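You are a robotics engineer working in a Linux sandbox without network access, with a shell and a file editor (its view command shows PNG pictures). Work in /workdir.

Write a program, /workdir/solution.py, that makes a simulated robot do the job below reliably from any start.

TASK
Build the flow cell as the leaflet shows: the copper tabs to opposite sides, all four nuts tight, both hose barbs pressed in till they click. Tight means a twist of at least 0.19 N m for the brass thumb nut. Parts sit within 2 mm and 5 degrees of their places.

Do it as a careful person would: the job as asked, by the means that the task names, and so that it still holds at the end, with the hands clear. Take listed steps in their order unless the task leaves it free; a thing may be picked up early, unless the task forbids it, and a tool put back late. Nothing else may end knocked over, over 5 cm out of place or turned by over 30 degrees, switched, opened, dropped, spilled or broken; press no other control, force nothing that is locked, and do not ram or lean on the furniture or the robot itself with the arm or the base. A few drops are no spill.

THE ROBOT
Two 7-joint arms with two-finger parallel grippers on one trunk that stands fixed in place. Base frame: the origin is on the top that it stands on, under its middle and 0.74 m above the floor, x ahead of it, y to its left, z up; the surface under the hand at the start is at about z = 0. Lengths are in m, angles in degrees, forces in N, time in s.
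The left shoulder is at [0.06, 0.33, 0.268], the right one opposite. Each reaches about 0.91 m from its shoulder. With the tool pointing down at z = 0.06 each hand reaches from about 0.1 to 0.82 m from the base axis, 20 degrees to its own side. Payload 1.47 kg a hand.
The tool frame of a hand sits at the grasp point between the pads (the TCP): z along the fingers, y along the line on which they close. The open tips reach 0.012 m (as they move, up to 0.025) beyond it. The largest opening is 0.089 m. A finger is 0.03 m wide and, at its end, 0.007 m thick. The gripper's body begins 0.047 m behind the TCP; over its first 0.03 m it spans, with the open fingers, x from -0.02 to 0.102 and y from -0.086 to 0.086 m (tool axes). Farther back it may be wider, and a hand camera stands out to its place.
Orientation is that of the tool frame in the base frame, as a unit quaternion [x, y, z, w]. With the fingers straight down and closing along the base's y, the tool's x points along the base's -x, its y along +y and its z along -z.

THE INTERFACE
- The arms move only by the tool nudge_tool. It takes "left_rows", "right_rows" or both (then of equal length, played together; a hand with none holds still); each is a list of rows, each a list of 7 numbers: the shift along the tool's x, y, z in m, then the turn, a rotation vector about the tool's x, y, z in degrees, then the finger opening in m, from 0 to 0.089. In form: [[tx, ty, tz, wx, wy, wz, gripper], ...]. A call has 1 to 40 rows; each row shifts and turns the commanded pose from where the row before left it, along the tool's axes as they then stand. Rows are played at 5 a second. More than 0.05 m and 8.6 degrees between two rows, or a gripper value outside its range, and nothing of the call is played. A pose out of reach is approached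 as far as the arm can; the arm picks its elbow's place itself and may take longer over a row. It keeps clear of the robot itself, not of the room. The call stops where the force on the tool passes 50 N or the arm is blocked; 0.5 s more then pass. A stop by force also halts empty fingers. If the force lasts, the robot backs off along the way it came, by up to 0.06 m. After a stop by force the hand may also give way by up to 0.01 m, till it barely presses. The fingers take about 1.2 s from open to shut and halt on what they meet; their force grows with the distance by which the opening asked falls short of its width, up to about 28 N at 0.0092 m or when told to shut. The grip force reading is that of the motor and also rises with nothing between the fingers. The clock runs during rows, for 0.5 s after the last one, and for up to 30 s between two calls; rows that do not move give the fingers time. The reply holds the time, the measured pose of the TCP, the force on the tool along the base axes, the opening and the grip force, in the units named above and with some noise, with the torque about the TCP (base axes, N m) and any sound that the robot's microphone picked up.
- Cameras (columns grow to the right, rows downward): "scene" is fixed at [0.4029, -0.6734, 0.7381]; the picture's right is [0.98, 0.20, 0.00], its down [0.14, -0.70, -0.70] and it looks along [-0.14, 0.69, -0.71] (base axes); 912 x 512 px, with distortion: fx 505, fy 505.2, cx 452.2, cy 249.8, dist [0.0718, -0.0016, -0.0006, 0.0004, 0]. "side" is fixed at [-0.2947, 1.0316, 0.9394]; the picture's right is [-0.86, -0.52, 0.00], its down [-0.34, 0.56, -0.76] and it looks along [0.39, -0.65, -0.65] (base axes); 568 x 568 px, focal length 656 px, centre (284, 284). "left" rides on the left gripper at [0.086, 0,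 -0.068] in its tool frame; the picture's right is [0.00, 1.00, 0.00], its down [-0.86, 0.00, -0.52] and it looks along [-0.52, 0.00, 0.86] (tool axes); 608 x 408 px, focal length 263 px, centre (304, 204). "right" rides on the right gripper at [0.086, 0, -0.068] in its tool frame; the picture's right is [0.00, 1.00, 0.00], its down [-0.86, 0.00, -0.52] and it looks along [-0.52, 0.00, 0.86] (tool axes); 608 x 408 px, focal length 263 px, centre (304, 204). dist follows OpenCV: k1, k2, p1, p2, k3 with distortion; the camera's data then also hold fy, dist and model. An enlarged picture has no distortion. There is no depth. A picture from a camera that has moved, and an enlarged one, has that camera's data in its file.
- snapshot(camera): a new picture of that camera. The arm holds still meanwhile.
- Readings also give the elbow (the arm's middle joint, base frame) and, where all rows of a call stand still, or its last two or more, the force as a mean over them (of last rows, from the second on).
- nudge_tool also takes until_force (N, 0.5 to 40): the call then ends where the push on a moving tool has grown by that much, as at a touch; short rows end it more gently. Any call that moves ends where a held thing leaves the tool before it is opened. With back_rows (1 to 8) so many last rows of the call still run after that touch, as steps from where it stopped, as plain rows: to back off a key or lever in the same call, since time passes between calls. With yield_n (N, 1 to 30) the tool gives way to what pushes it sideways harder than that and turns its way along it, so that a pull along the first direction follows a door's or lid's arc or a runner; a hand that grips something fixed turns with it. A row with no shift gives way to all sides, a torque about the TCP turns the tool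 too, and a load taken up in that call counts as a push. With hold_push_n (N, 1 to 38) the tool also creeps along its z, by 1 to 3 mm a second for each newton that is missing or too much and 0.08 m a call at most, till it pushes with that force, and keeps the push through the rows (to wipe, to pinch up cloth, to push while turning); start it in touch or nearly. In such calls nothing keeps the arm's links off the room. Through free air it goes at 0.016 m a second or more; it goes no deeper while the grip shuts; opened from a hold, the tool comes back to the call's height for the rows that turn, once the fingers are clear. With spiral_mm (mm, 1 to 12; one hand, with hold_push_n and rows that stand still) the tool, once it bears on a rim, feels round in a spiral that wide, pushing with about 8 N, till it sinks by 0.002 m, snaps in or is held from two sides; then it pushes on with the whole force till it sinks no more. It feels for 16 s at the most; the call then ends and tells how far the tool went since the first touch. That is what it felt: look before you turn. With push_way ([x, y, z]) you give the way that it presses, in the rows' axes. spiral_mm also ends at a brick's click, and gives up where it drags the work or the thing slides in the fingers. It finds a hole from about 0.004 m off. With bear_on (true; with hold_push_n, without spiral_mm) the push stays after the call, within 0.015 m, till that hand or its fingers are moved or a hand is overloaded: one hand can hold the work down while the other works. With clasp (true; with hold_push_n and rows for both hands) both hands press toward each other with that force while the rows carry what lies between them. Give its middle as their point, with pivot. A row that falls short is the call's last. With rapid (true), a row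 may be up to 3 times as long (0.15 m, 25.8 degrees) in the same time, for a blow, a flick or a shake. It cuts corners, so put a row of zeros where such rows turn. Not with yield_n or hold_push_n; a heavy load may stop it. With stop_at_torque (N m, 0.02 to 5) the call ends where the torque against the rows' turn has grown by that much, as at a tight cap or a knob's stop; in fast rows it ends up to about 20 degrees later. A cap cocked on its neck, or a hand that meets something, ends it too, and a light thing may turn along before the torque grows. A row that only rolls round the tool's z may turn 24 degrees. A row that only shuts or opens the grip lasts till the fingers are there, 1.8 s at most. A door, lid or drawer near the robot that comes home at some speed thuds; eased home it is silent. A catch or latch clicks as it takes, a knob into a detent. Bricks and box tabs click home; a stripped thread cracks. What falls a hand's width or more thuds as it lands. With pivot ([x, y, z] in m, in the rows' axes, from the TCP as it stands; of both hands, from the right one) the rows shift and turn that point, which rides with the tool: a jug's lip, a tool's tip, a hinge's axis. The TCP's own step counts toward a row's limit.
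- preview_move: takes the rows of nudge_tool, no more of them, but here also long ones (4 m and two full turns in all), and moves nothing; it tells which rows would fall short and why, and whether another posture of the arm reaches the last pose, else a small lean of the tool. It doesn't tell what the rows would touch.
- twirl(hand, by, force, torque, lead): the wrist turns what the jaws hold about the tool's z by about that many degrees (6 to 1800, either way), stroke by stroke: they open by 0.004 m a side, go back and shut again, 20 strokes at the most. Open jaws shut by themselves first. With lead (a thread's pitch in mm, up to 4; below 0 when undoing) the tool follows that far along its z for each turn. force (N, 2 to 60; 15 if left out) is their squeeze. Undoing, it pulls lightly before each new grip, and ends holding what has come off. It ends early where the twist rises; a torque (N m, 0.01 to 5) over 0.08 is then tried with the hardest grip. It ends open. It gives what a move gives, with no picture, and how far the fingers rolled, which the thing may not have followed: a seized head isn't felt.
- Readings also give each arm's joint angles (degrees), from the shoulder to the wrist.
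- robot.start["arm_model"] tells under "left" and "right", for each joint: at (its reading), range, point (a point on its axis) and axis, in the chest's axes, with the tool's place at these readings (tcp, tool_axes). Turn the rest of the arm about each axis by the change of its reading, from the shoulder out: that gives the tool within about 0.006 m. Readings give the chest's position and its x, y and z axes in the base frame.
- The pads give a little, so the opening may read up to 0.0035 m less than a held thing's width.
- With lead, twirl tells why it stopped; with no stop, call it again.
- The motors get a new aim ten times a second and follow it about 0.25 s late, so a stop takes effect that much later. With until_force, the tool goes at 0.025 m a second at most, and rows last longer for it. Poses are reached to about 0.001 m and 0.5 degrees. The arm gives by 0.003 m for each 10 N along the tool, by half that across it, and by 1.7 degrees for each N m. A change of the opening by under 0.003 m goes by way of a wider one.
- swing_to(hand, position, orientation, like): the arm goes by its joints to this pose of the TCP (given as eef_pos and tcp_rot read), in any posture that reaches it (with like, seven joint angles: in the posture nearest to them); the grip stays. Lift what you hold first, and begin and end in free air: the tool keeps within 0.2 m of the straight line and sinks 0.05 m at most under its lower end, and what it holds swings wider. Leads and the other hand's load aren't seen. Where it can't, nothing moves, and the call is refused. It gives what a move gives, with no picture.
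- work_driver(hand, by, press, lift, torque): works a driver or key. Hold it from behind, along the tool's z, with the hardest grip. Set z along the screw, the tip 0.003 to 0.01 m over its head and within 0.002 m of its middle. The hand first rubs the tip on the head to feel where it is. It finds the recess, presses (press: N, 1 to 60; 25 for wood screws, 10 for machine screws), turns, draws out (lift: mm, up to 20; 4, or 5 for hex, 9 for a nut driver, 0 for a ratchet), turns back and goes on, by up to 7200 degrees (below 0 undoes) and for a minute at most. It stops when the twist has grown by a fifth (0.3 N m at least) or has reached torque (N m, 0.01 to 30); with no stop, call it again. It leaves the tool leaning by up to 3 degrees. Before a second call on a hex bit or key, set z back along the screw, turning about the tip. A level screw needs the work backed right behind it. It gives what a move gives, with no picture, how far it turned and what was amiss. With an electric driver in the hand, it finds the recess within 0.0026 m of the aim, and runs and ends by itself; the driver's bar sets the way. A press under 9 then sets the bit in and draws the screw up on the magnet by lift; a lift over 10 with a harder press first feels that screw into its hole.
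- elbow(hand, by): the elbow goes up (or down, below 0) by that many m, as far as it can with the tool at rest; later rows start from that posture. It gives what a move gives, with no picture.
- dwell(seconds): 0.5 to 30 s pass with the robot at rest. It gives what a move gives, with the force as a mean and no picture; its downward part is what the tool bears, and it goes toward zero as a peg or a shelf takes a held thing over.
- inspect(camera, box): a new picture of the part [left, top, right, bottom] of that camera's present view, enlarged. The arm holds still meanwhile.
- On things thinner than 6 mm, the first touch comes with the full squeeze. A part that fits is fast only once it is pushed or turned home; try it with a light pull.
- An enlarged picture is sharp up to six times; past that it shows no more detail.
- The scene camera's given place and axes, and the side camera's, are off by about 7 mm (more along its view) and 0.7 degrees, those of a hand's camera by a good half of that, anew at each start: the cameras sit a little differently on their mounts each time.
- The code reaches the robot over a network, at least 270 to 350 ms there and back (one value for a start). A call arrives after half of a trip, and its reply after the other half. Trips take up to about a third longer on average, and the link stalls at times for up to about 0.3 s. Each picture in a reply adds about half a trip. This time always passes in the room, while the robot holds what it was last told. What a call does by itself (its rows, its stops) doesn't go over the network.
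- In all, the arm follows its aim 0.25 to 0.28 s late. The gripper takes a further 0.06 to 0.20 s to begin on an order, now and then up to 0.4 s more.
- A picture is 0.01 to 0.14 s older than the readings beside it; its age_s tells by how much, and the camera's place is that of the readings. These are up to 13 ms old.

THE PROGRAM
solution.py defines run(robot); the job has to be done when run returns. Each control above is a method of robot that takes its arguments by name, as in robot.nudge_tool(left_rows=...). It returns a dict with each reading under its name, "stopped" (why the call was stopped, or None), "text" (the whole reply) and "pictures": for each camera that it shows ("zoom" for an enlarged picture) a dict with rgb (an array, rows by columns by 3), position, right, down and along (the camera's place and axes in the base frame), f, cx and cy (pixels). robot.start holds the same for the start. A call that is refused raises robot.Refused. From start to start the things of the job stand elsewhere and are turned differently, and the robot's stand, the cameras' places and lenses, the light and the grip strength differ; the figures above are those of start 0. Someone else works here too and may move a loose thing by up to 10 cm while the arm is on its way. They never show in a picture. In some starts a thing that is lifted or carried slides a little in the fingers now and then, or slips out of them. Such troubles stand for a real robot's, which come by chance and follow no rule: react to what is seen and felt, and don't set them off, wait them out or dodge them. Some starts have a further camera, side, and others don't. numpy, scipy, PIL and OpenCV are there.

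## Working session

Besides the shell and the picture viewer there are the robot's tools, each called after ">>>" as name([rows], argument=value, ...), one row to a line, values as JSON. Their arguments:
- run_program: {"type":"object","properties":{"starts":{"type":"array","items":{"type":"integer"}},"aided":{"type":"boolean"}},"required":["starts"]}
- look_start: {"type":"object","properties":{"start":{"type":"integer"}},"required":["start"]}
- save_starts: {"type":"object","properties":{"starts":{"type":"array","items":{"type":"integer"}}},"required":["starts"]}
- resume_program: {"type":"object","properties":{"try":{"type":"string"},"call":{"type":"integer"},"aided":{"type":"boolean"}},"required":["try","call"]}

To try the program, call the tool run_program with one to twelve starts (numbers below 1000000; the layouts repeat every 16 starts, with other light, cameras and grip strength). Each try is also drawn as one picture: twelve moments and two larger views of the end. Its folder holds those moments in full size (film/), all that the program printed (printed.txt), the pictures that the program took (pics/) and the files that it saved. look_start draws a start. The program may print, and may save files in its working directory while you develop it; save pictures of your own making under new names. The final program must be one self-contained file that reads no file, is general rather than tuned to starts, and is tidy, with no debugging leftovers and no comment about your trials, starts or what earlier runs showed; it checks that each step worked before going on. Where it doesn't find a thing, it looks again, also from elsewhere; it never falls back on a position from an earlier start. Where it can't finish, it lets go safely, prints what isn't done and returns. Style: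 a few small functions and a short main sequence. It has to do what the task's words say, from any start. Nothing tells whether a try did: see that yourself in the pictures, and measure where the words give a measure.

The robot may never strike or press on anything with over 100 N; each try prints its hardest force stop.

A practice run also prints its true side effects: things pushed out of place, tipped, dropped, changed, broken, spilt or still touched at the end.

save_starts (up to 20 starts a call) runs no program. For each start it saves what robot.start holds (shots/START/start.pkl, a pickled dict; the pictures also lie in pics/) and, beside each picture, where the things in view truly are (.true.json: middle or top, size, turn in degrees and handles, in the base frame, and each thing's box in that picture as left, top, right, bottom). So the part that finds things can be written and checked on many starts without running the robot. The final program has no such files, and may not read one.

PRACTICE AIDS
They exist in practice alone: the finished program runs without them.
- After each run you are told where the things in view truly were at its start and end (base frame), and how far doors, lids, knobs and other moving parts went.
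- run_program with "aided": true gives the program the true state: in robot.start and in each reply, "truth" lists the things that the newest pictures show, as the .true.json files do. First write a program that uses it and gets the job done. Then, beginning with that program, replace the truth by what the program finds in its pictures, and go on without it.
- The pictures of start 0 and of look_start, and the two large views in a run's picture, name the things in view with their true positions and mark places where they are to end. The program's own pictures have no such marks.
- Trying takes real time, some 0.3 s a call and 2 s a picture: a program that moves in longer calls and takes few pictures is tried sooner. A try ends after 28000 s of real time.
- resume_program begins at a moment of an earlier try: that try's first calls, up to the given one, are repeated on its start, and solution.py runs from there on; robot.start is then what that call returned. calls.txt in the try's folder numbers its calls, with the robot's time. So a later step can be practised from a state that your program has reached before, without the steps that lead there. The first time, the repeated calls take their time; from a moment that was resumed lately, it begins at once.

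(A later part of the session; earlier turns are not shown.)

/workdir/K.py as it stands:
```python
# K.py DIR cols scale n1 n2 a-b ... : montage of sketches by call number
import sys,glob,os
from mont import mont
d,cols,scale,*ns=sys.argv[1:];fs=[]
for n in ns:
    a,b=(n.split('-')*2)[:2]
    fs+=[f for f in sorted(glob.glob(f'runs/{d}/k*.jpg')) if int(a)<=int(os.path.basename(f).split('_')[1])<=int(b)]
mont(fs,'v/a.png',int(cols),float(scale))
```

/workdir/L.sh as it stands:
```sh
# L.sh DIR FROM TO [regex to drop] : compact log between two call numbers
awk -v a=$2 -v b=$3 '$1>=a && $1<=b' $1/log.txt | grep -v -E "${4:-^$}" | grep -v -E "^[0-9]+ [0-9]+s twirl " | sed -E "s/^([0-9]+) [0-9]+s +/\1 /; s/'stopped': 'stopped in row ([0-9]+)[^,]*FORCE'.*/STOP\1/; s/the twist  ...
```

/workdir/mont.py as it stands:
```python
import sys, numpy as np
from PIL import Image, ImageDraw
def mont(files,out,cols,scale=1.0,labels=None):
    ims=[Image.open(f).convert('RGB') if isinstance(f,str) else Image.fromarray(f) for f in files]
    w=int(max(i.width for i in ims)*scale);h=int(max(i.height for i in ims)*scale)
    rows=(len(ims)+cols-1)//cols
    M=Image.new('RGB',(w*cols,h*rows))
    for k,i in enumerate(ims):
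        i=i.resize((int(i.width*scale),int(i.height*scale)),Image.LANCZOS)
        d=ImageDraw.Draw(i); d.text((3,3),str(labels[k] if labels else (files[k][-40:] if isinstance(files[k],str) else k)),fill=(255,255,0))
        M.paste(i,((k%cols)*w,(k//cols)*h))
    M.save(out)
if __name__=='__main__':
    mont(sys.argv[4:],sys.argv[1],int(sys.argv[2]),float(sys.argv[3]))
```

```bash
cd /workdir && for s in 23 26 29 4 25; do echo == $s; grep -E " (entry|rubbed|seated|reseated|====|TROUBLE) " runs/025_start$s/log.txt | sed -E 's/^[0-9]+ [0-9]+s //' | awk '/====/{printf "\n%s ", $2; next} {printf "%s | ", $0}' | sed -E 's/ t[0-9.]+\)/)/g' | cut -c1-330; done
```

```text
== 23

collector entry (-0.7 -0.4 68.9 y-0.2) | rubbed (-0.3 -0.1 63.2 y0.1) | seated (-0.0 0.3 20.8 y0.3) False | 
graphite entry (-0.4 0.2 63.6 y0.1) | seated (0.2 -0.1 22.6 y0.1) False | 
gasket entry (-0.3 0.1 64.0 y179.7) | seated (0.0 -0.2 36.7 y179.7) False | 
membrane entry (-0.2 -0.2 63.1 y-0.1) | seated (-0.3 0.0 36.8 y-0.1) False | 
gasket entry (-0.2 0.3 63.8 y179.9) | seated (-0.1 -0.2 43.4 y180.0) False | 
graphite entry (0.1 -0.4 63.5 y-0.1) | seated (0.1 0.5 43.3 y-0.0) False | 
collector entry (0.7 -0.5 64.5 y179.9) | seated (-0.2 -0.2 56.1 y179.9) False | 
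insulator entry (0.3 0.4 63.0 y179.9) | seated (-0.3 -0.3 59.4 y179.9) False | 
end entry (-0.5 0.3 94.3 y179.8) | rubbed (-0.3 0.0 90.3 y-179.7) | seated (0.5 -0.0 63.5 y-179.7) False | reseated (-0.1 0.0 62.8 y179.7) | 
washer entry (51.9 32.9 94.9 y-179.9) | rubbed (51.7 33.7 89.6 y-179.9) | seated (53.0 33.1 75.0 y-179.9) False | 
washer entry (-53.5 -33.7 89.2 y100.1) | seated (-52.3 -33.3 74.2 y100.1) False | 
washer entry (53.0 -34.2 94.9 y99.9) | rubbed (54.0 -34.1 94.2 y100.0) | entry (51.4 -32.8 88.2 y100.0) | seated (52.4 -32.8 74.4 y100.0) False | 
washer entry (-52.2 32.8 89.3 y-0.1) | seated (-52.1 32.9 75.0 y-0.1) False | 
nut entry (51.8 33.4 89.8 y139.7) | seated (52.6 33.7 87.8 y139.7) False | 
nut entry (-51.7 -33.8 94.9 y-139.8) | rubbed (-53.9 -33.3 89.4 y-140.1) | seated (-52.7 -33.3 88.4 y-140.0) False | 
nut entry (52.3 -34.3 94.4 y-40.0) | rubbed (52.5 -33.3 89.5 y-40.0) | seated (51.8 -32.9 87.6 y-40.1) False | 
nut entry (-51.8 33.4 88.6 y119.9) | seated (-52.4 33.2 88.6 y119.9) False | 
barb entry (16.5 0.9 83.1 y-99.8) | seated (17.7 0.5 79.6 y-99.8) True | 
barb entry (-17.1 -0.3 88.1 y0.1) | rubbed (-15.6 -0.8 87.9 y-0.1) | entry (-16.9 0.3 83.5 y-0.1) | seated (-17.6 0.3 79.3 y-0.1) True | 
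== 26

collector TROUBLE putting in the collector it slipped out of the fingers | 
collector TROUBLE putting in the collector the right hand finds no way | 
collector entry (0.4 0.1 64.0 y-0.0) | seated (-0.4 -0.3 20.5 y-0.0) False | 
graphite entry (-0.1 0.2 63.9 y-179.9) | seated (0.5 -0.2 22.9 y-179.8) False | 
gasket TROUBLE putting in the gasket the fingers meet something beside it | 
gasket TROUBLE putting in the gasket it has to be gripped anew | 
gasket entry (0.4 -0.0 63.1 y-0.2) | seated (0.1 0.2 34.7 y0.3) False | 
membrane entry (-0.1 -0.1 64.7 y179.7) | seated (-0.0 -0.4 37.6 y-179.7) False | 
gasket entry (-0.2 0.3 63.7 y179.7) | seated (-0.3 -0.5 41.6 y179.7) False | 
graphite entry (0.5 -0.1 63.7 y0.2) | seated (0.2 -0.1 43.1 y0.0) False | 
collector entry (0.1 -0.2 63.9 y179.8) | seated (-0.1 -0.0 56.3 y179.8) False | 
insulator entry (-0.3 0.2 64.6 y179.8) | seated (-0.0 -0.3 58.5 y180.0) False | 
end entry (0.8 0.4 94.4 y-179.8) | rubbed (0.8 -0.9 90.0 y-179.8) | seated (0.3 -0.1 65.8 y-180.0) False | reseated (-0.2 -0.3 63.0 y-179.7) | 
washer TROUBLE putting in the washer the fingers missed it | 
washer entry (53.3 32.6 94.7 y-159.7) | rubbed (54.6 33.6 88.4 y-160.0) | seated (52.4 33.3 74.1 y-160.0) False | 
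washer entry (-51.4 -32.9 90.1 y159.9) | seated (-52.5 -33.0 75.0 y159.7) False | 
washer entry (52.2 -33.8 89.4 y-139.9) | seated (52.3 -33.2 74.4 y-140.4) False | 
washer entry (-51.8 33.6 89.7 y20.1) | seated (-52.3 33.1 74.9 y20.1) False | 
nut entry (51.0 33.6 88.7 y-60.0) | seated (52.3 33.3 88.7 y-60.0) False | 
nut entry (-52.4 -33.8 88.6 y-159.7) | seated (-52.3 -33.2 88.6 y-159.7) False | 
nut TROUBLE putting in the nut it slipped out of the fingers | 
nut TROUBLE putting in the nut it slipped out of the fingers | 
nut TROUBLE putting in the nut it slipped out of the fingers | 
nut entry (52.4 -33.2 89.7 y-0.1) | seated (52.5 -33.0 88.4 y-0.1) False | 
nut entry (-52.6 33.2 88.7 y-160.3) | seated (-52.5 33.2 88.7 y-160.3) False | 
barb entry (17.3 0.0 83.6 y19.8) | seated (16.9 0.2 80.0 y19.8) True | 
barb entry (-17.4 -0.4 88.4 y-0.4) | rubbed (-17.5 -0.3 83.7 y0.2) | seated (-18.3 0.7 79.6 y0.1) True | 
== 29

collector entry (-0.3 0.6 64.4 y0.1) | seated (0.2 -0.3 19.9 y0.1) False | 
graphite TROUBLE putting in the graphite it slipped out of the fingers | 
graphite TROUBLE putting in the graphite the fingers meet something beside it | 
graphite TROUBLE putting in the graphite the fingers meet something beside it | 
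graphite TROUBLE putting in the graphite the fingers meet something beside it | 
graphite entry (0.1 0.2 63.8 y-179.8) | seated (0.3 -0.3 23.1 y179.9) False | 
gasket entry (0.0 0.8 63.6 y-0.1) | seated (-0.2 -0.2 36.8 y-0.1) False | 
membrane entry (-0.1 -0.1 63.1 y-179.8) | seated (0.5 -0.1 38.6 y179.7) False | 
gasket entry (0.2 0.3 63.2 y-179.9) | seated (0.5 -1.1 43.5 y-179.9) False | 
graphite entry (-0.2 -0.1 65.8 y179.9) | rubbed (-0.3 -0.0 64.7 y179.9) | seated (0.0 0.2 43.4 y179.9) False | 
collector entry (-0.5 -0.2 63.9 y180.0) | seated (0.0 0.5 56.8 y180.0) False | 
insulator entry (0.5 0.4 64.2 y179.9) | seated (-0.2 -0.2 58.8 y179.9) False | 
end entry (0.7 0.4 90.0 y179.9) | seated (0.5 0.2 63.3 y-179.9) False | reseated (0.3 -0.6 63.5 y179.8) | 
washer entry (52.7 33.0 89.6 y139.9) | seated (52.5 33.3 74.9 y139.9) False | 
washer entry (-52.2 -34.4 94.5 y-0.0) | rubbed (-52.9 -33.6 89.7 y-0.2) | seated (-52.7 -33.3 74.4 y-0.1) False | 
washer entry (52.6 -32.9 89.5 y-139.8) | seated (52.4 -33.3 74.8 y-139.8) False | 
washer entry (-52.2 32.7 90.0 y140.1) | seated (-52.2 32.5 74.3 y140.1) False | 
nut entry (52.2 32.5 94.2 y179.7) | rubbed (52.0 33.3 89.8 y-179.7) | seated (52.2 33.4 88.9 y-179.7) False | 
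nut entry (-51.9 -33.7 94.5 y0.1) | rubbed (-52.9 -32.8 88.4 y-0.0) | seated (-52.5 -33.2 88.0 y-0.0) False | 
nut entry (52.3 -33.0 89.8 y139.9) | seated (52.5 -32.7 88.8 y139.9) False | 
nut entry (-52.4 33.1 89.7 y80.1) | seated (-52.2 33.4 88.2 y80.1) False | 
barb entry (17.1 -0.6 83.8 y-99.9) | seated (18.1 -0.7 79.4 y-99.9) True | 
barb entry (-17.2 -0.1 88.5 y140.1) | rubbed (-16.4 -0.7 88.0 y140.1) | entry (-17.5 -0.0 88.5 y140.0) | rubbed (-14.8 -0.9 88.2 y140.1) | entry (-17.3 0.1 88.7 y139.9) | rubbed (-15.1 -0.6 88.2 y140.1) | TROUBLE putting in the barb it does not go in | 
barb entry (-16.2 -0.4 88.2 y-40.1) | rubbed (-15.6 -1.1 88.0 y-40.0) | entry (-17.0 0.7 87.8 y-39.9) | rubbed (-15.7 -2.4 87.9 y-39.9) | entry (-16.7 -0.4 88.2 y-40.0) | rubbed (-15.8 -0.2 87.1 y-40.1) | TROUBLE putting in the barb it does not go in | 
barb entry (-16.3 -0.1 88.4 y-99.9) | rubbed (-15.4 -0.8 88.0 y-99.9) | entry (-16.2 0.4 88.4 y-100.0) | rubbed (-15.5 -1.0 87.7 y-99.9) | entry (-16.8 -0.3 88.0 y-100.0) | rubbed (-15.9 -0.2 87.8 y-100.1) | TROUBLE putting in the barb it does not go in | 
barb entry (-15.9 -0.3 88.0 y-39.9) | rubbed (-15.7 -0.6 87.5 y-40.3) | entry (-16.9 -0.5 88.1 y-39.9) | rubbed (-15.0 -1.2 87.4 y-39.9) | entry (-16.8 0.1 87.6 y-40.0) | rubbed (-18.1 0.4 84.7 y-40.0) | seated (-18.0 -0.9 78.0 y-39.7) False | TROUBLE putting in the barb it is not seen in its place | 
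barb seated (-18.1 -0.3 79.9 y-139.0) True | 
== 4

collector entry (-0.4 0.0 63.8 y-0.2) | seated (0.1 0.3 22.1 y-0.2) False | reseated (-0.1 -0.2 20.3 y0.3) | 
graphite entry (-0.4 -0.3 63.1 y179.8) | seated (0.7 -0.0 22.2 y179.8) False | 
gasket entry (-0.2 0.0 64.3 y-0.0) | seated (1.1 -0.1 36.0 y-0.0) False | 
membrane entry (0.6 0.0 63.7 y0.0) | seated (-0.1 -0.4 38.0 y0.1) False | 
gasket TROUBLE putting in the gasket it slipped out of the fingers | 
gasket entry (0.2 0.3 62.6 y-180.0) | seated (-0.0 -0.3 44.0 y-180.0) False | reseated (-0.0 -0.5 41.0 y179.9) | 
graphite entry (-0.1 0.2 63.1 y-179.7) | seated (0.3 -0.1 43.2 y-179.9) False | 
collector entry (0.2 -0.0 63.8 y-179.8) | seated (-0.0 0.2 55.2 y-179.8) False | 
insulator entry (-0.0 -0.3 64.1 y0.0) | seated (-0.2 -0.1 58.4 y0.0) False | 
end entry (1.2 0.7 94.7 y0.2) | rubbed (0.7 -0.4 89.1 y-0.3) | seated (-0.0 -0.2 64.6 y-0.2) False | reseated (-0.4 1.0 62.9 y-0.1) | 
washer entry (52.3 33.1 95.1 y-80.0) | rubbed (55.3 33.1 95.2 y-80.0) | entry (52.7 33.7 95.1 y-80.0) | rubbed (52.0 32.2 89.5 y-80.1) | seated (52.5 33.0 74.7 y-80.0) False | 
washer entry (-52.2 -33.7 88.4 y80.2) | seated (-51.8 -33.2 74.8 y79.7) False | TROUBLE putting in the washer it is not seen in its place | 
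washer 
washer entry (51.7 -33.2 89.2 y-159.9) | seated (51.8 -33.3 74.4 y-160.3) False | TROUBLE putting in the washer it is not seen in its place | 
washer 
washer entry (-52.6 33.3 89.8 y-100.2) | seated (-52.0 32.6 74.9 y-100.2) False | 
nut entry (53.0 33.0 88.3 y-20.1) | seated (52.5 33.1 88.3 y-20.1) False | 
nut TROUBLE putting in the nut it slipped out of the fingers | 
nut entry (-53.2 -33.1 89.2 y-140.2) | seated (-52.5 -33.3 88.0 y-140.2) False | 
nut entry (52.7 -33.6 93.8 y-120.0) | rubbed (52.0 -33.0 91.8 y-120.0) | entry (51.2 -33.5 89.2 y-120.0) | seated (52.2 -33.5 88.7 y-119.9) False | 
nut entry (-52.0 33.5 88.6 y-39.9) | seated (-52.5 33.2 88.6 y-39.9) False | 
barb entry (19.2 -0.8 87.3 y-160.1) | rubbed (18.5 -0.6 87.2 y-160.1) | entry (16.5 -0.3 87.5 y-160.1) | rubbed (17.4 0.4 84.1 y-159.5) | seated (18.0 0.6 79.0 y-159.8) True | 
barb entry (-16.1 -1.2 88.4 y-179.9) | rubbed (-14.9 -1.4 87.9 y-179.9) | entry (-18.3 1.3 82.4 y179.8) | seated (-17.2 -0.5 79.5 y179.8) True | 
== 25

collector entry (-0.1 -0.5 63.6 y0.1) | seated (-0.3 0.2 21.1 y0.1) False | 
graphite entry (0.1 0.2 63.7 y-0.3) | seated (0.1 -0.4 22.8 y-0.3) False | 
gasket entry (-0.2 -0.1 63.5 y179.8) | seated (0.1 -0.0 35.5 y-179.7) False | 
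membrane entry (-0.4 0.4 64.5 y0.1) | seated (-0.3 -0.5 38.6 y-0.0) False | 
gasket entry (0.1 -0.3 63.9 y0.2) | seated (-0.1 0.1 41.8 y-0.3) False | 
graphite entry (-0.0 -0.2 68.3 y-0.1) | rubbed (0.2 -0.0 65.1 y0.1) | seated (0.0 -0.2 43.2 y-0.1) False | 
collector entry (0.3 0.1 63.4 y180.0) | seated (-0.3 -0.4 56.0 y180.0) False | 
insulator entry (0.2 -0.3 63.5 y180.0) | seated (0.5 0.1 58.4 y-179.9) False | 
end TROUBLE putting in the end plate the fingers missed it | 
end TROUBLE putting in the end plate the fingers meet something beside it | 
end TROUBLE putting in the end plate the base is not made out | 
end entry (-0.2 -0.5 89.7 y-0.2) | seated (0.4 0.4 63.3 y-0.1) False | reseated (0.1 0.2 63.1 y0.1) | 
washer entry (51.8 33.1 89.6 y80.2) | seated (52.4 32.7 74.7 y80.2) False | 
washer entry (-52.7 -33.1 95.2 y80.2) | rubbed (-52.2 -32.4 89.3 y79.7) | seated (-51.7 -32.8 85.0 y79.7) False | reseated (-51.6 -32.8 79.3 y80.5) | 
washer entry (52.4 -31.9 88.9 y-59.8) | seated (52.2 -33.5 75.0 y-59.9) False | 
washer TROUBLE putting in the washer it has to be gripped anew | 
washer entry (-52.0 33.0 88.8 y-79.9) | seated (-52.0 33.4 76.6 y-79.9) False | 
nut entry (52.8 32.9 89.7 y-120.1) | seated (52.6 33.5 88.5 y-120.1) False | 
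nut entry (-51.6 -34.2 96.3 y-179.9) | rubbed (-52.3 -32.7 89.4 y-179.8) | seated (-52.2 -33.2 89.4 y-179.9) False | 
nut entry (52.5 -32.4 89.6 y100.2) | seated (52.4 -33.1 89.6 y100.2) False | 
nut entry (-51.5 33.2 94.6 y-119.7) | rubbed (-50.7 31.7 94.6 y-120.2) | entry (-52.4 33.0 94.4 y-120.0) | rubbed (-50.3 31.8 94.4 y-120.1) | entry (-51.1 33.2 94.5 y-120.1) | rubbed (-51.0 34.4 88.2 y-119.8) | seated (-52.3 33.1 88.2 y-119.9) False | 
barb entry (17.6 -0.4 83.8 y99.8) | seated (17.0 -0.2 79.9 y99.8) True | 
barb entry (-17.1 -0.2 83.5 y40.4) | seated (-17.7 0.8 80.0 y39.7) True | 
```

```bash
cd /workdir && grep -n "TROUBLE" runs/025_start26/log.txt | head -3; W=260 sh L.sh runs/025_start26 95 175 "measured|sighted|hover" | head -90
```

```text
80:114 231s TROUBLE putting in the collector it slipped out of the fingers
119:153 296s TROUBLE putting in the collector the right hand finds no way
264:282 519s TROUBLE putting in the gasket the fingers meet something beside it
95 ==== collector (385.0 417.5 13.0 y0.0 t0.0)
97 l nudge 12 (464.6 446.1 164.4 y20.4 t11.0) F [-0.7 0.1 -0.6] w89.0/0 J [47 8 -65 122 8 66 -2] 
101 l nudge 14 (416.3 341.2 150.3 y-59.9 t11.1) F [ 0.4 -1. -0.4] w89.0/0 J [58 -18 -52 141 -27 61 -37] 
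103 excess inf
103 plan left 0.720 (12.0 0.0 20.3 y-0.0 t0.0) 0.052 True (397.9 417.0 34.0 y0.2 t0.0)
105 l nudge 11 (398.2 417.9 109.2 y0.2 t0.1) F [1.1 0.1 0. ] w61.8/0 J [41 -20 -56 150 -25 44 4] 
107 l nudge 3 (398.0 416.9 58.5 y0.2 t0.2) F [ 0.1 0.4 -0.1] w61.8/0 
108 l nudge 6 {uf4} (397.6 417.6 38.6 y0.2 t0.2) F [0.1 0.4 0.2] w61.8/0 J [54 1 -69 154 2 26 -16] 
109 l nudge 6 {uf4} (397.8 417.7 34.6 y0.2 t0.0) F [ 0.8 0.8 -0.2] w61.8/0 J [54 3 -67 154 7 25 -20] {STOP6
109 early 0.641
110 l nudge 2 (399.2 418.1 36.6 y0.3 t0.2) F [-0.9 -0.5 8.7] w52.1/22 
111 l nudge 4 (397.6 418.1 44.6 y0.3 t0.2) F [ 1.1 -0.2 -1.4] w52.1/22 
112 l nudge 2 (397.9 418.0 75.1 y0.3 t0.2) F [-0.5 0.2 -1.6] w52.1/22 
114 TROUBLE putting in the collector it slipped out of the fingers
115 l nudge 2 (363.5 330.3 115.9 y35.2 t0.4) F [-0.3 0.8 0.3] w0.1/14 
116 l nudge 2 (363.5 330.3 116.0 y35.2 t0.4) F [-0.9 0.4 0.4] w0.1/15 
117 l nudge 2 (363.5 330.3 115.9 y35.2 t0.4) F [-0.1 -0.7 0.3] w57.9/0 
118 l nudge 4 (364.2 330.2 130.0 y35.2 t0.4) F [-0.3 0.9 -0.1] w57.9/0 
119 l nudge 2 (363.2 329.3 169.4 y35.2 t0.5) F [0.1 0.6 0. ] w57.9/0 
119 ==== collector (352.7 322.7 35.0 y35.2 t0.0)
121 l nudge 12 (196.7 621.5 348.2 y64.9 t0.4) F [ 0.3 -0.9 -1.4] w57.9/0 J [10 -54 -44 122 -35 100 38] 
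122 preview right hand(row 12: joint 7 at its end; short by 0.021 m and 8.0 degrees; another posture of the arm reaches the last pose)
123 r nudge 6 (194.7 -620.3 249.4 y-65.0 t0.1) F [ 0.1 0.6 -0.9] w89.1/0 J [-162 72 127 136 -50 99 50] 
124 r swing 0 (249.9 -522.1 248.6 y21.5 t2.7) F [-0.3 1. 0.2] w89.1/0 J [-131 89 134 141 -53 118 -3] 
125 r swing 0 (329.9 -321.1 248.5 y107.6 t5.8) F [-1. -0.3 -0.4] w89.1/0 J [-78 94 137 142 -56 125 -37] 
126 r swing 0 (252.4 -140.8 248.6 y-166.3 t8.0) F [-0.4 0. 0.3] w89.1/0 J [-16 -73 42 151 42 88 169] 
127 r swing 0 (221.5 -30.6 248.3 y-79.9 t10.8) F [-0.1 1. 0.2] w89.1/0 J [60 -33 -2 146 7 59 135] 
129 r nudge 11 (367.0 241.3 186.5 y-80.0 t10.9) F [-0.1 -0.1 -0.4] w89.1/0 J [61 31 -2 84 10 57 135] 
133 r nudge 8 (413.8 286.9 151.8 y-40.1 t10.9) F [-0.3 0. 0.2] w89.1/0 J [54 58 6 42 6 78 96] 
135 excess inf
135 plan right 0.000 (0.0 0.0 20.3 y-0.0 t0.0) 0.052 True (352.5 326.7 36.8 y32.8 t0.0)
136 r elbow 0 {'by': 0.2} (413.8 286.7 151.3 y-40.1 t10.9) F [-0.5 -0.5 -0.5] w89.1/0 {'right hand out of reach, approached as far as the arm can': 'row 1'} 
137 preview right hand(row 3: the arm is stretched; short by 0.029 m and 26.0 degrees; another posture of the arm reaches the last pose)
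138 r nudge 13 (228.9 -35.1 247.8 y-40.1 t10.9) F [-0.4 0.5 -0.2] w61.8/0 J [47 -27 6 140 15 67 86] 
139 r swing 0 (213.4 -27.5 248.2 y-3.6 t5.5) F [-0.1 0.7 -1. ] w61.8/0 J [41 -25 16 136 12 71 55] 
140 r swing 0 (198.4 -19.8 248.2 y32.8 t0.2) F [ 0.2 -0.7 -0.3] w61.8/0 J [38 -29 24 138 12 69 22] 
142 r nudge 13 (352.4 326.1 110.8 y32.9 t0.0) F [-0.9 -0.5 -0.7] w61.8/0 J [64 70 8 26 -8 84 35] 
144 r nudge 3 (353.2 327.4 60.9 y32.9 t0.2) F [ 0.2 0.1 -0.1] w61.8/0 
145 r nudge 6 {uf4} (351.9 327.1 42.0 y32.9 t0.2) F [ 0.8 0.2 -0.6] w61.8/0 J [64 70 5 37 -5 73 35] 
146 r nudge 7 {uf4} (351.9 327.3 37.8 y32.9 t0.0) F [-0.2 -0.6 -0.1] w61.8/0 J [64 71 5 37 -5 72 35] 
146 early 0.988
147 r nudge 2 (352.4 327.2 39.0 y32.8 t0.1) F [ 0.2 -0.1 2.4] w52.2/22 
148 r nudge 4 (351.6 327.6 48.0 y32.8 t0.1) F [-1.2 0.6 -1.4] w52.2/22 
149 r nudge 2 (351.6 327.3 77.0 y32.8 t0.0) F [-0.5 0.6 -1.5] w52.2/22 
150 r elbow 0 {'by': 0.2} (351.7 327.3 76.8 y32.8 t0.1) F [-0.9 -0.2 -2.1] w52.2/22 {'right hand out of reach, approached as far as the arm can': 'row 1'} 
151 preview right hand(row 1: the arm is stretched; short by 0.011 m and 0.0 degrees; another posture of the arm reaches the last pose)
152 r nudge 16 (342.3 307.1 137.5 y32.8 t0.0) F [-0.4 -0.3 -1.9] w52.2/21 J [66 84 -1 -4 1 100 33] {'right hand out of reach, approached as far as the arm can': 'row 3 (row 3: joint 4 at its end; short by 0.016 m and 0.0 degrees)'} 
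153 preview right hand(row 2: the arm is stretched; short by 0.049 m and 15.0 degrees; no clear posture reaches the last pose from here)
153 TROUBLE putting in the collector the right hand finds no way
154 r nudge 2 (342.3 307.3 137.4 y32.8 t0.1) F [ 0.9 -0.4 -1.4] w52.2/21 
155 r nudge 4 (343.4 307.1 147.0 y32.8 t0.0) F [-0.1 0.6 -1.6] w52.2/22 
156 r nudge 2 (342.1 307.3 156.7 y32.8 t0.0) F [-0.1 0.4 -0.6] w52.2/21 
156 set down 2.847 (160.2 70.0 22.3 y-0.0 t0.0)
157 r elbow 0 {'by': 0.2} (342.2 307.4 157.2 y32.8 t0.0) F [ 0. 0.6 -1.8] w52.2/22 {'right hand out of reach, approached as far as the arm can': 'row 1'} 
158 preview right hand(row 2: joint 4 at its end; short by 0.111 m and 13.0 degrees; another posture of the arm reaches the last pose)
159 r nudge 14 (340.5 302.5 157.7 y32.8 t0.1) F [-0.3 -1. -1.9] w52.2/21 J [70 75 118 -4 -119 102 33] {'right hand out of reach, approached as far as the arm can': 'row 2 (row 2: joint 4 at its end; short by 0.035 m and 0.0 degrees)'} 
160 preview right hand(row 2: joint 4 at its end; short by 0.015 m and 5.0 degrees; another posture of the arm reaches the last pose)
161 r nudge 10 (340.4 301.5 157.0 y32.8 t0.5) F [-0.2 0.5 -0.8] w52.2/22 J [70 76 118 -3 -118 103 34] {'right hand out of reach, approached as far as the arm can': 'row 2 (row 2: joint 4 at its end; short by 0.029 m and 0.0 degrees)'} 
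162 preview right hand(row 2: joint 4 at its end; short by 0.015 m and 5.0 degrees; another posture of the arm reaches the last pose)
162 set down 2.850 (160.0 70.2 22.3 y90.0 t0.0)
163 r elbow 0 {'by': 0.2} (340.4 301.4 157.4 y32.8 t0.5) F [-0.4 -0.6 -1.3] w52.2/22 {'right hand out of reach, approached as far as the arm can': 'row 1'} 
164 preview right hand(row 2: joint 4 at its end; short by 0.094 m and 27.0 degrees; another posture of the arm reaches the last pose)
165 r nudge 12 (340.0 300.5 158.0 y32.8 t0.5) F [ 0.6 0. -1.5] w52.2/22 J [67 73 167 -4 -167 103 33] {'right hand out of reach, approached as far as the arm can': 'row 2 (row 2: joint 4 at its end; short by 0.033 m and 0.0 degrees)'} 
166 preview right hand(row 2: joint 4 at its end; short by 0.087 m and 27.0 degrees; another posture of the arm reaches the last pose)
167 r nudge 10 (339.6 299.5 158.0 y32.8 t1.0) F [-0.6 -0.3 -1.8] w52.2/22 J [67 74 167 -3 -167 104 33] {'right hand out of reach, approached as far as the arm can': 'row 2 (row 2: joint 4 at its end; short by 0.029 m and 0.0 degrees)'} 
168 preview right hand(row 2: joint 4 at its end; short by 0.087 m and 27.0 degrees; another posture of the arm reaches the last pose)
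168 set down 3.018 (159.8 90.0 22.3 y180.0 t0.0)
169 r elbow 0 {'by': 0.2} (339.5 299.6 158.1 y32.8 t1.0) F [ 0.1 -0.4 -1.3] w52.2/22 {'right hand out of reach, approached as far as the arm can': 'row 1'} 
170 preview right hand(row 2: joint 4 at its end; short by 0.057 m and 21.0 degrees; another posture of the arm reaches the last pose)
171 r nudge 12 (339.5 299.6 158.1 y32.8 t1.0) F [-0.4 -0.3 -1. ] w52.2/22 J [67 74 167 -3 -167 104 33] {'right hand out of reach, approached as far as the arm can': 'row 2 (row 2: joint 4 at its end; short by 0.033 m and 0.0 degrees)'} 
172 preview right hand(row 2: joint 4 at its end; short by 0.071 m and 20.0 degrees; another posture of the arm reaches the last pose)
173 r nudge 10 (338.6 297.7 158.9 y32.8 t1.0) F [-0.3 -1.2 -1.8] w52.2/22 J [67 73 167 -4 -167 104 33] {'right hand out of reach, approached as far as the arm can': 'row 2 (row 2: joint 4 at its end; short by 0.03 m and 0.0 degrees)'} 
174 preview right hand(row 2: joint 4 at its end; short by 0.071 m and 20.0 degrees; another posture of the arm reaches the last pose)
174 set down 2.847 (160.2 70.0 22.3 y-0.0 t0.0)
175 r elbow 0 {'by': 0.2} (338.7 297.6 158.7 y32.8 t1.0) F [ 0.4 0.4 -1.3] w52.2/21 {'right hand out of reach, approached as far as the arm can': 'row 1'} 
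```

```bash
cd /workdir && for s in 17 21 22 23 25 26 29 31 4; do echo == $s; grep -E " (measured|====|TROUBLE) " runs/025_start$s/log.txt | awk '/==== (washer|barb)/{on=1} /==== nut/{on=0} on' | sed -E 's/ [0-9]+s / /; s/putting in the [a-z]+//; s/ y-?[0-9.]+//g; s/\.[0-9]( |\))/\1/g; s/measured//' | awk '/====/{printf "\n%s ", $0; next} {printf "%s | ", $0}' | grep -E "TROUBLE|\|.*\|" | cut -c1-420; done
```

```text
== 17
629 ==== washer (197 255 0 t0) 635 TROUBLE  the right hand finds no way | 
635 ==== washer (197 255 0 t0) 640 TROUBLE  the right hand finds no way | 
640 ==== washer (197 255 0 t0) 645 TROUBLE  the right hand finds no way | 
645 ==== washer (197 255 0 t0) 650 TROUBLE  the right hand finds no way | 
650 ==== washer (197 255 0 t0) 655 TROUBLE  the right hand finds no way | 
655 ==== washer (197 255 0 t0) 660 TROUBLE  the right hand finds no way | 
660 ==== washer (197 255 0 t0) 665 TROUBLE  the right hand finds no way | 
665 ==== washer (197 255 0 t0) 670 TROUBLE  the right hand finds no way | 
670 ==== washer (197 255 0 t0) 675 TROUBLE  the right hand finds no way | 
675 ==== washer (197 255 0 t0) 680 TROUBLE  the right hand finds no way | 
680 ==== washer (197 255 0 t0) 685 TROUBLE  the right hand finds no way | 
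685 ==== washer (197 255 0 t0) 690 TROUBLE  the right hand finds no way | 
== 21
== 22
624 ==== washer (460 -370 13 t0) 632  [[(461 -358 -1 t57) 0.688 washer] [(437 -373 -18 t36) 0.398 barb]] | 636  [[(454 -373 3 t56) 0.540 washer] [(451 -384 8 t55) 0.299 barb]] | 640  [[(456 -361 6 t48) 0.401 washer] [(449 -369 4 t52) 0.229 barb]] | 640 TROUBLE  it is not where it seemed to be | 
640 ==== washer (265 -340 0 t0) 648  [[(265 -168 12 t66) 0.633 washer] [(266 -164 0 t0) 0.658 barb]] | 648 TROUBLE  what was taken for it is a barb | 
648 ==== washer (267 337 13 t0) 652 TROUBLE  the right hand has no place to look from | 
652 ==== washer (122 300 0 t0) 652 TROUBLE  the right hand has no place to look from | 
652 ==== washer (122 300 0 t0) 652 TROUBLE  the right hand has no place to look from | 
652 ==== washer (122 300 0 t0) 652 TROUBLE  the right hand has no place to look from | 
652 ==== washer (122 300 0 t0) 652 TROUBLE  the right hand has no place to look from | 
652 ==== washer (122 300 0 t0) 652 TROUBLE  the right hand has no place to look from | 
652 ==== washer (122 300 0 t0) 652 TROUBLE  the right hand has no place to look from | 
652 ==== washer (122 300 0 t0) 652 TROUBLE  the right hand has no place to look from | 
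652 ==== washer (122 300 0 t0) 652 TROUBLE  the right hand has no place to look from | 
652 ==== washer (122 300 0 t0) 652 TROUBLE  the right hand has no place to look from | 
== 23
== 25
613 ==== washer (130 400 0 t0) 621  [[(129 401 0 t0) 0.972 washer] [(124 392 -14 t33) 0.442 barb]] | 628 TROUBLE  it has to be gripped anew | 
== 26
544 ==== washer (595 -140 0 t0) 552  [[(594 -139 0 t0) 1.000 washer] [(600 -138 -10 t29) 0.449 barb]] | 560 TROUBLE  the fingers missed it | 
== 29
910 ==== barb (530 -285 0 t0) 919  [[(528 -286 9 t14) 0.557 washer] [(528 -285 0 t0) 0.784 barb]] | 947 TROUBLE  it does not go in | 
957 ==== barb (119 70 0 t0) 965  [[(119 70 10 t16) 0.542 washer] [(120 69 -0 t0) 0.772 barb]] | 993 TROUBLE  it does not go in | 
1003 ==== barb (419 -469 -0 t0) 1011  [[(420 -469 10 t13) 0.593 washer] [(419 -469 0 t0) 0.767 barb]] | 1039 TROUBLE  it does not go in | 
1049 ==== barb (420 -469 -0 t0) 1057  [[(423 -468 10 t18) 0.551 washer] [(421 -468 -0 t0) 0.774 barb]] | 1093 TROUBLE  it is not seen in its place | 
== 31
554 ==== washer (302 82 0 t0) 562  [[(303 84 0 t0) 0.972 washer] [(292 80 -9 t49) 0.407 barb]] | 583 TROUBLE  it does not go down | 
593 ==== washer (219 70 -0 t0) 601  [[(218 69 -0 t0) 1.000 washer] [(218 78 -9 t40) 0.433 barb]] | 627 TROUBLE  it does not go down | 
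1079 ==== barb (375 460 0 t0) 1087  [[(370 463 -0 t52) 0.596 washer] [(373 471 -11 t9) 0.595 barb]] | 1091  [[(251 473 79 t84) 0.433 washer] [(250 472 85 t46) 0.365 barb]] | 1095  [[(372 465 18 t89) 0.626 washer] [(377 456 9 t86) 0.659 barb]] | 1102 TROUBLE  the fingers missed it | 
1104 ==== barb (377 456 9 t86) 1113  [[(371 507 -1 t14) 0.657 washer] [(373 504 -5 t0) 0.622 barb]] | 1117  [[(313 550 55 t64) 0.796 washer] [(312 537 42 t28) 0.518 barb]] | 1117 TROUBLE  what was taken for it is a washer | 
1161 ==== barb (372 492 0 t0) 1171  [[(371 505 0 t23) 0.639 washer] [(376 507 -8 t12) 0.524 barb]] | 1175  [[(367 496 5 t67) 0.623 washer] [(375 493 7 t89) 0.778 barb]] | 1179 TROUBLE  the fingers meet something beside it | 
1181 ==== barb (375 493 7 t89) 1189  [[(376 481 23 t31) 0.611 washer] [(378 485 21 t10) 0.568 barb]] | 1193  [[(371 508 4 t83) 0.710 washer] [(374 493 6 t89) 0.790 barb]] | 1198 TROUBLE  the fingers meet something beside it | 
1200 ==== barb (374 493 6 t89) 1208  [[(377 487 19 t49) 0.804 washer] [(373 499 -0 t0) 0.600 barb]] | 1208 TROUBLE  what was taken for it is a washer | 
1252 ==== barb (372 505 0 t0) 1263  [[(359 533 -3 t52) 0.833 washer] [(360 546 2 t23) 0.462 barb]] | 1263 TROUBLE  what was taken for it is a washer | 
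1307 ==== barb (372 492 0 t0) 1317  [[(366 516 1 t16) 0.758 washer] [(363 516 -9 t17) 0.675 barb]] | 1317 TROUBLE  what was taken for it is a washer | 
1361 ==== barb (372 495 0 t0) 1371  [[(362 533 0 t65) 0.837 washer] [(361 545 2 t23) 0.463 barb]] | 1371 TROUBLE  what was taken for it is a washer | 
1415 ==== barb (372 507 0 t0) 1425  [[(358 525 -6 t53) 0.844 washer] [(358 546 -2 t22) 0.444 barb]] | 1425 TROUBLE  what was taken for it is a washer | 
1469 ==== barb (372 492 0 t0) 1479  [[(361 513 -0 t67) 0.795 washer] [(378 503 -7 t22) 0.578 barb]] | 1479 TROUBLE  what was taken for it is a washer | 
1524 ==== barb (372 495 0 t0) 1534  [[(363 521 3 t35) 0.734 washer] [(361 519 -3 t31) 0.678 barb]] | 1534 TROUBLE  what was taken for it is a washer | 
1578 ==== barb (372 507 0 t0) 1588  [[(356 526 5 t61) 0.532 washer] [(346 538 -8 t42) 0.635 barb]] | 1593 TROUBLE  the fingers meet something beside it | 
== 4
518 ==== washer (272 -125 0 t0) 528  [[(273 -122 0 t0) 0.889 washer] [(269 -125 -9 t19) 0.366 barb]] | 550 TROUBLE  it is not seen in its place | 
560 ==== washer (340 -270 13 t0) 568  [[(340 -269 10 t0) 0.981 washer] [(335 -263 -0 t31) 0.364 barb]] | 590 TROUBLE  it is not seen in its place | 
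590 ==== washer (292 131 75 t0) 598  [[(311 176 87 t35) 0.505 washer] [(314 180 92 t6) 0.419 barb]] | 602  [[(293 131 74 t0) 0.856 washer] [(283 145 57 t33) 0.507 barb]] | 
```

```bash
cd /workdir && python3 K.py 025_start31 4 0.6 1117 1208 1263 1371 1425
```

```text
(no output)
```

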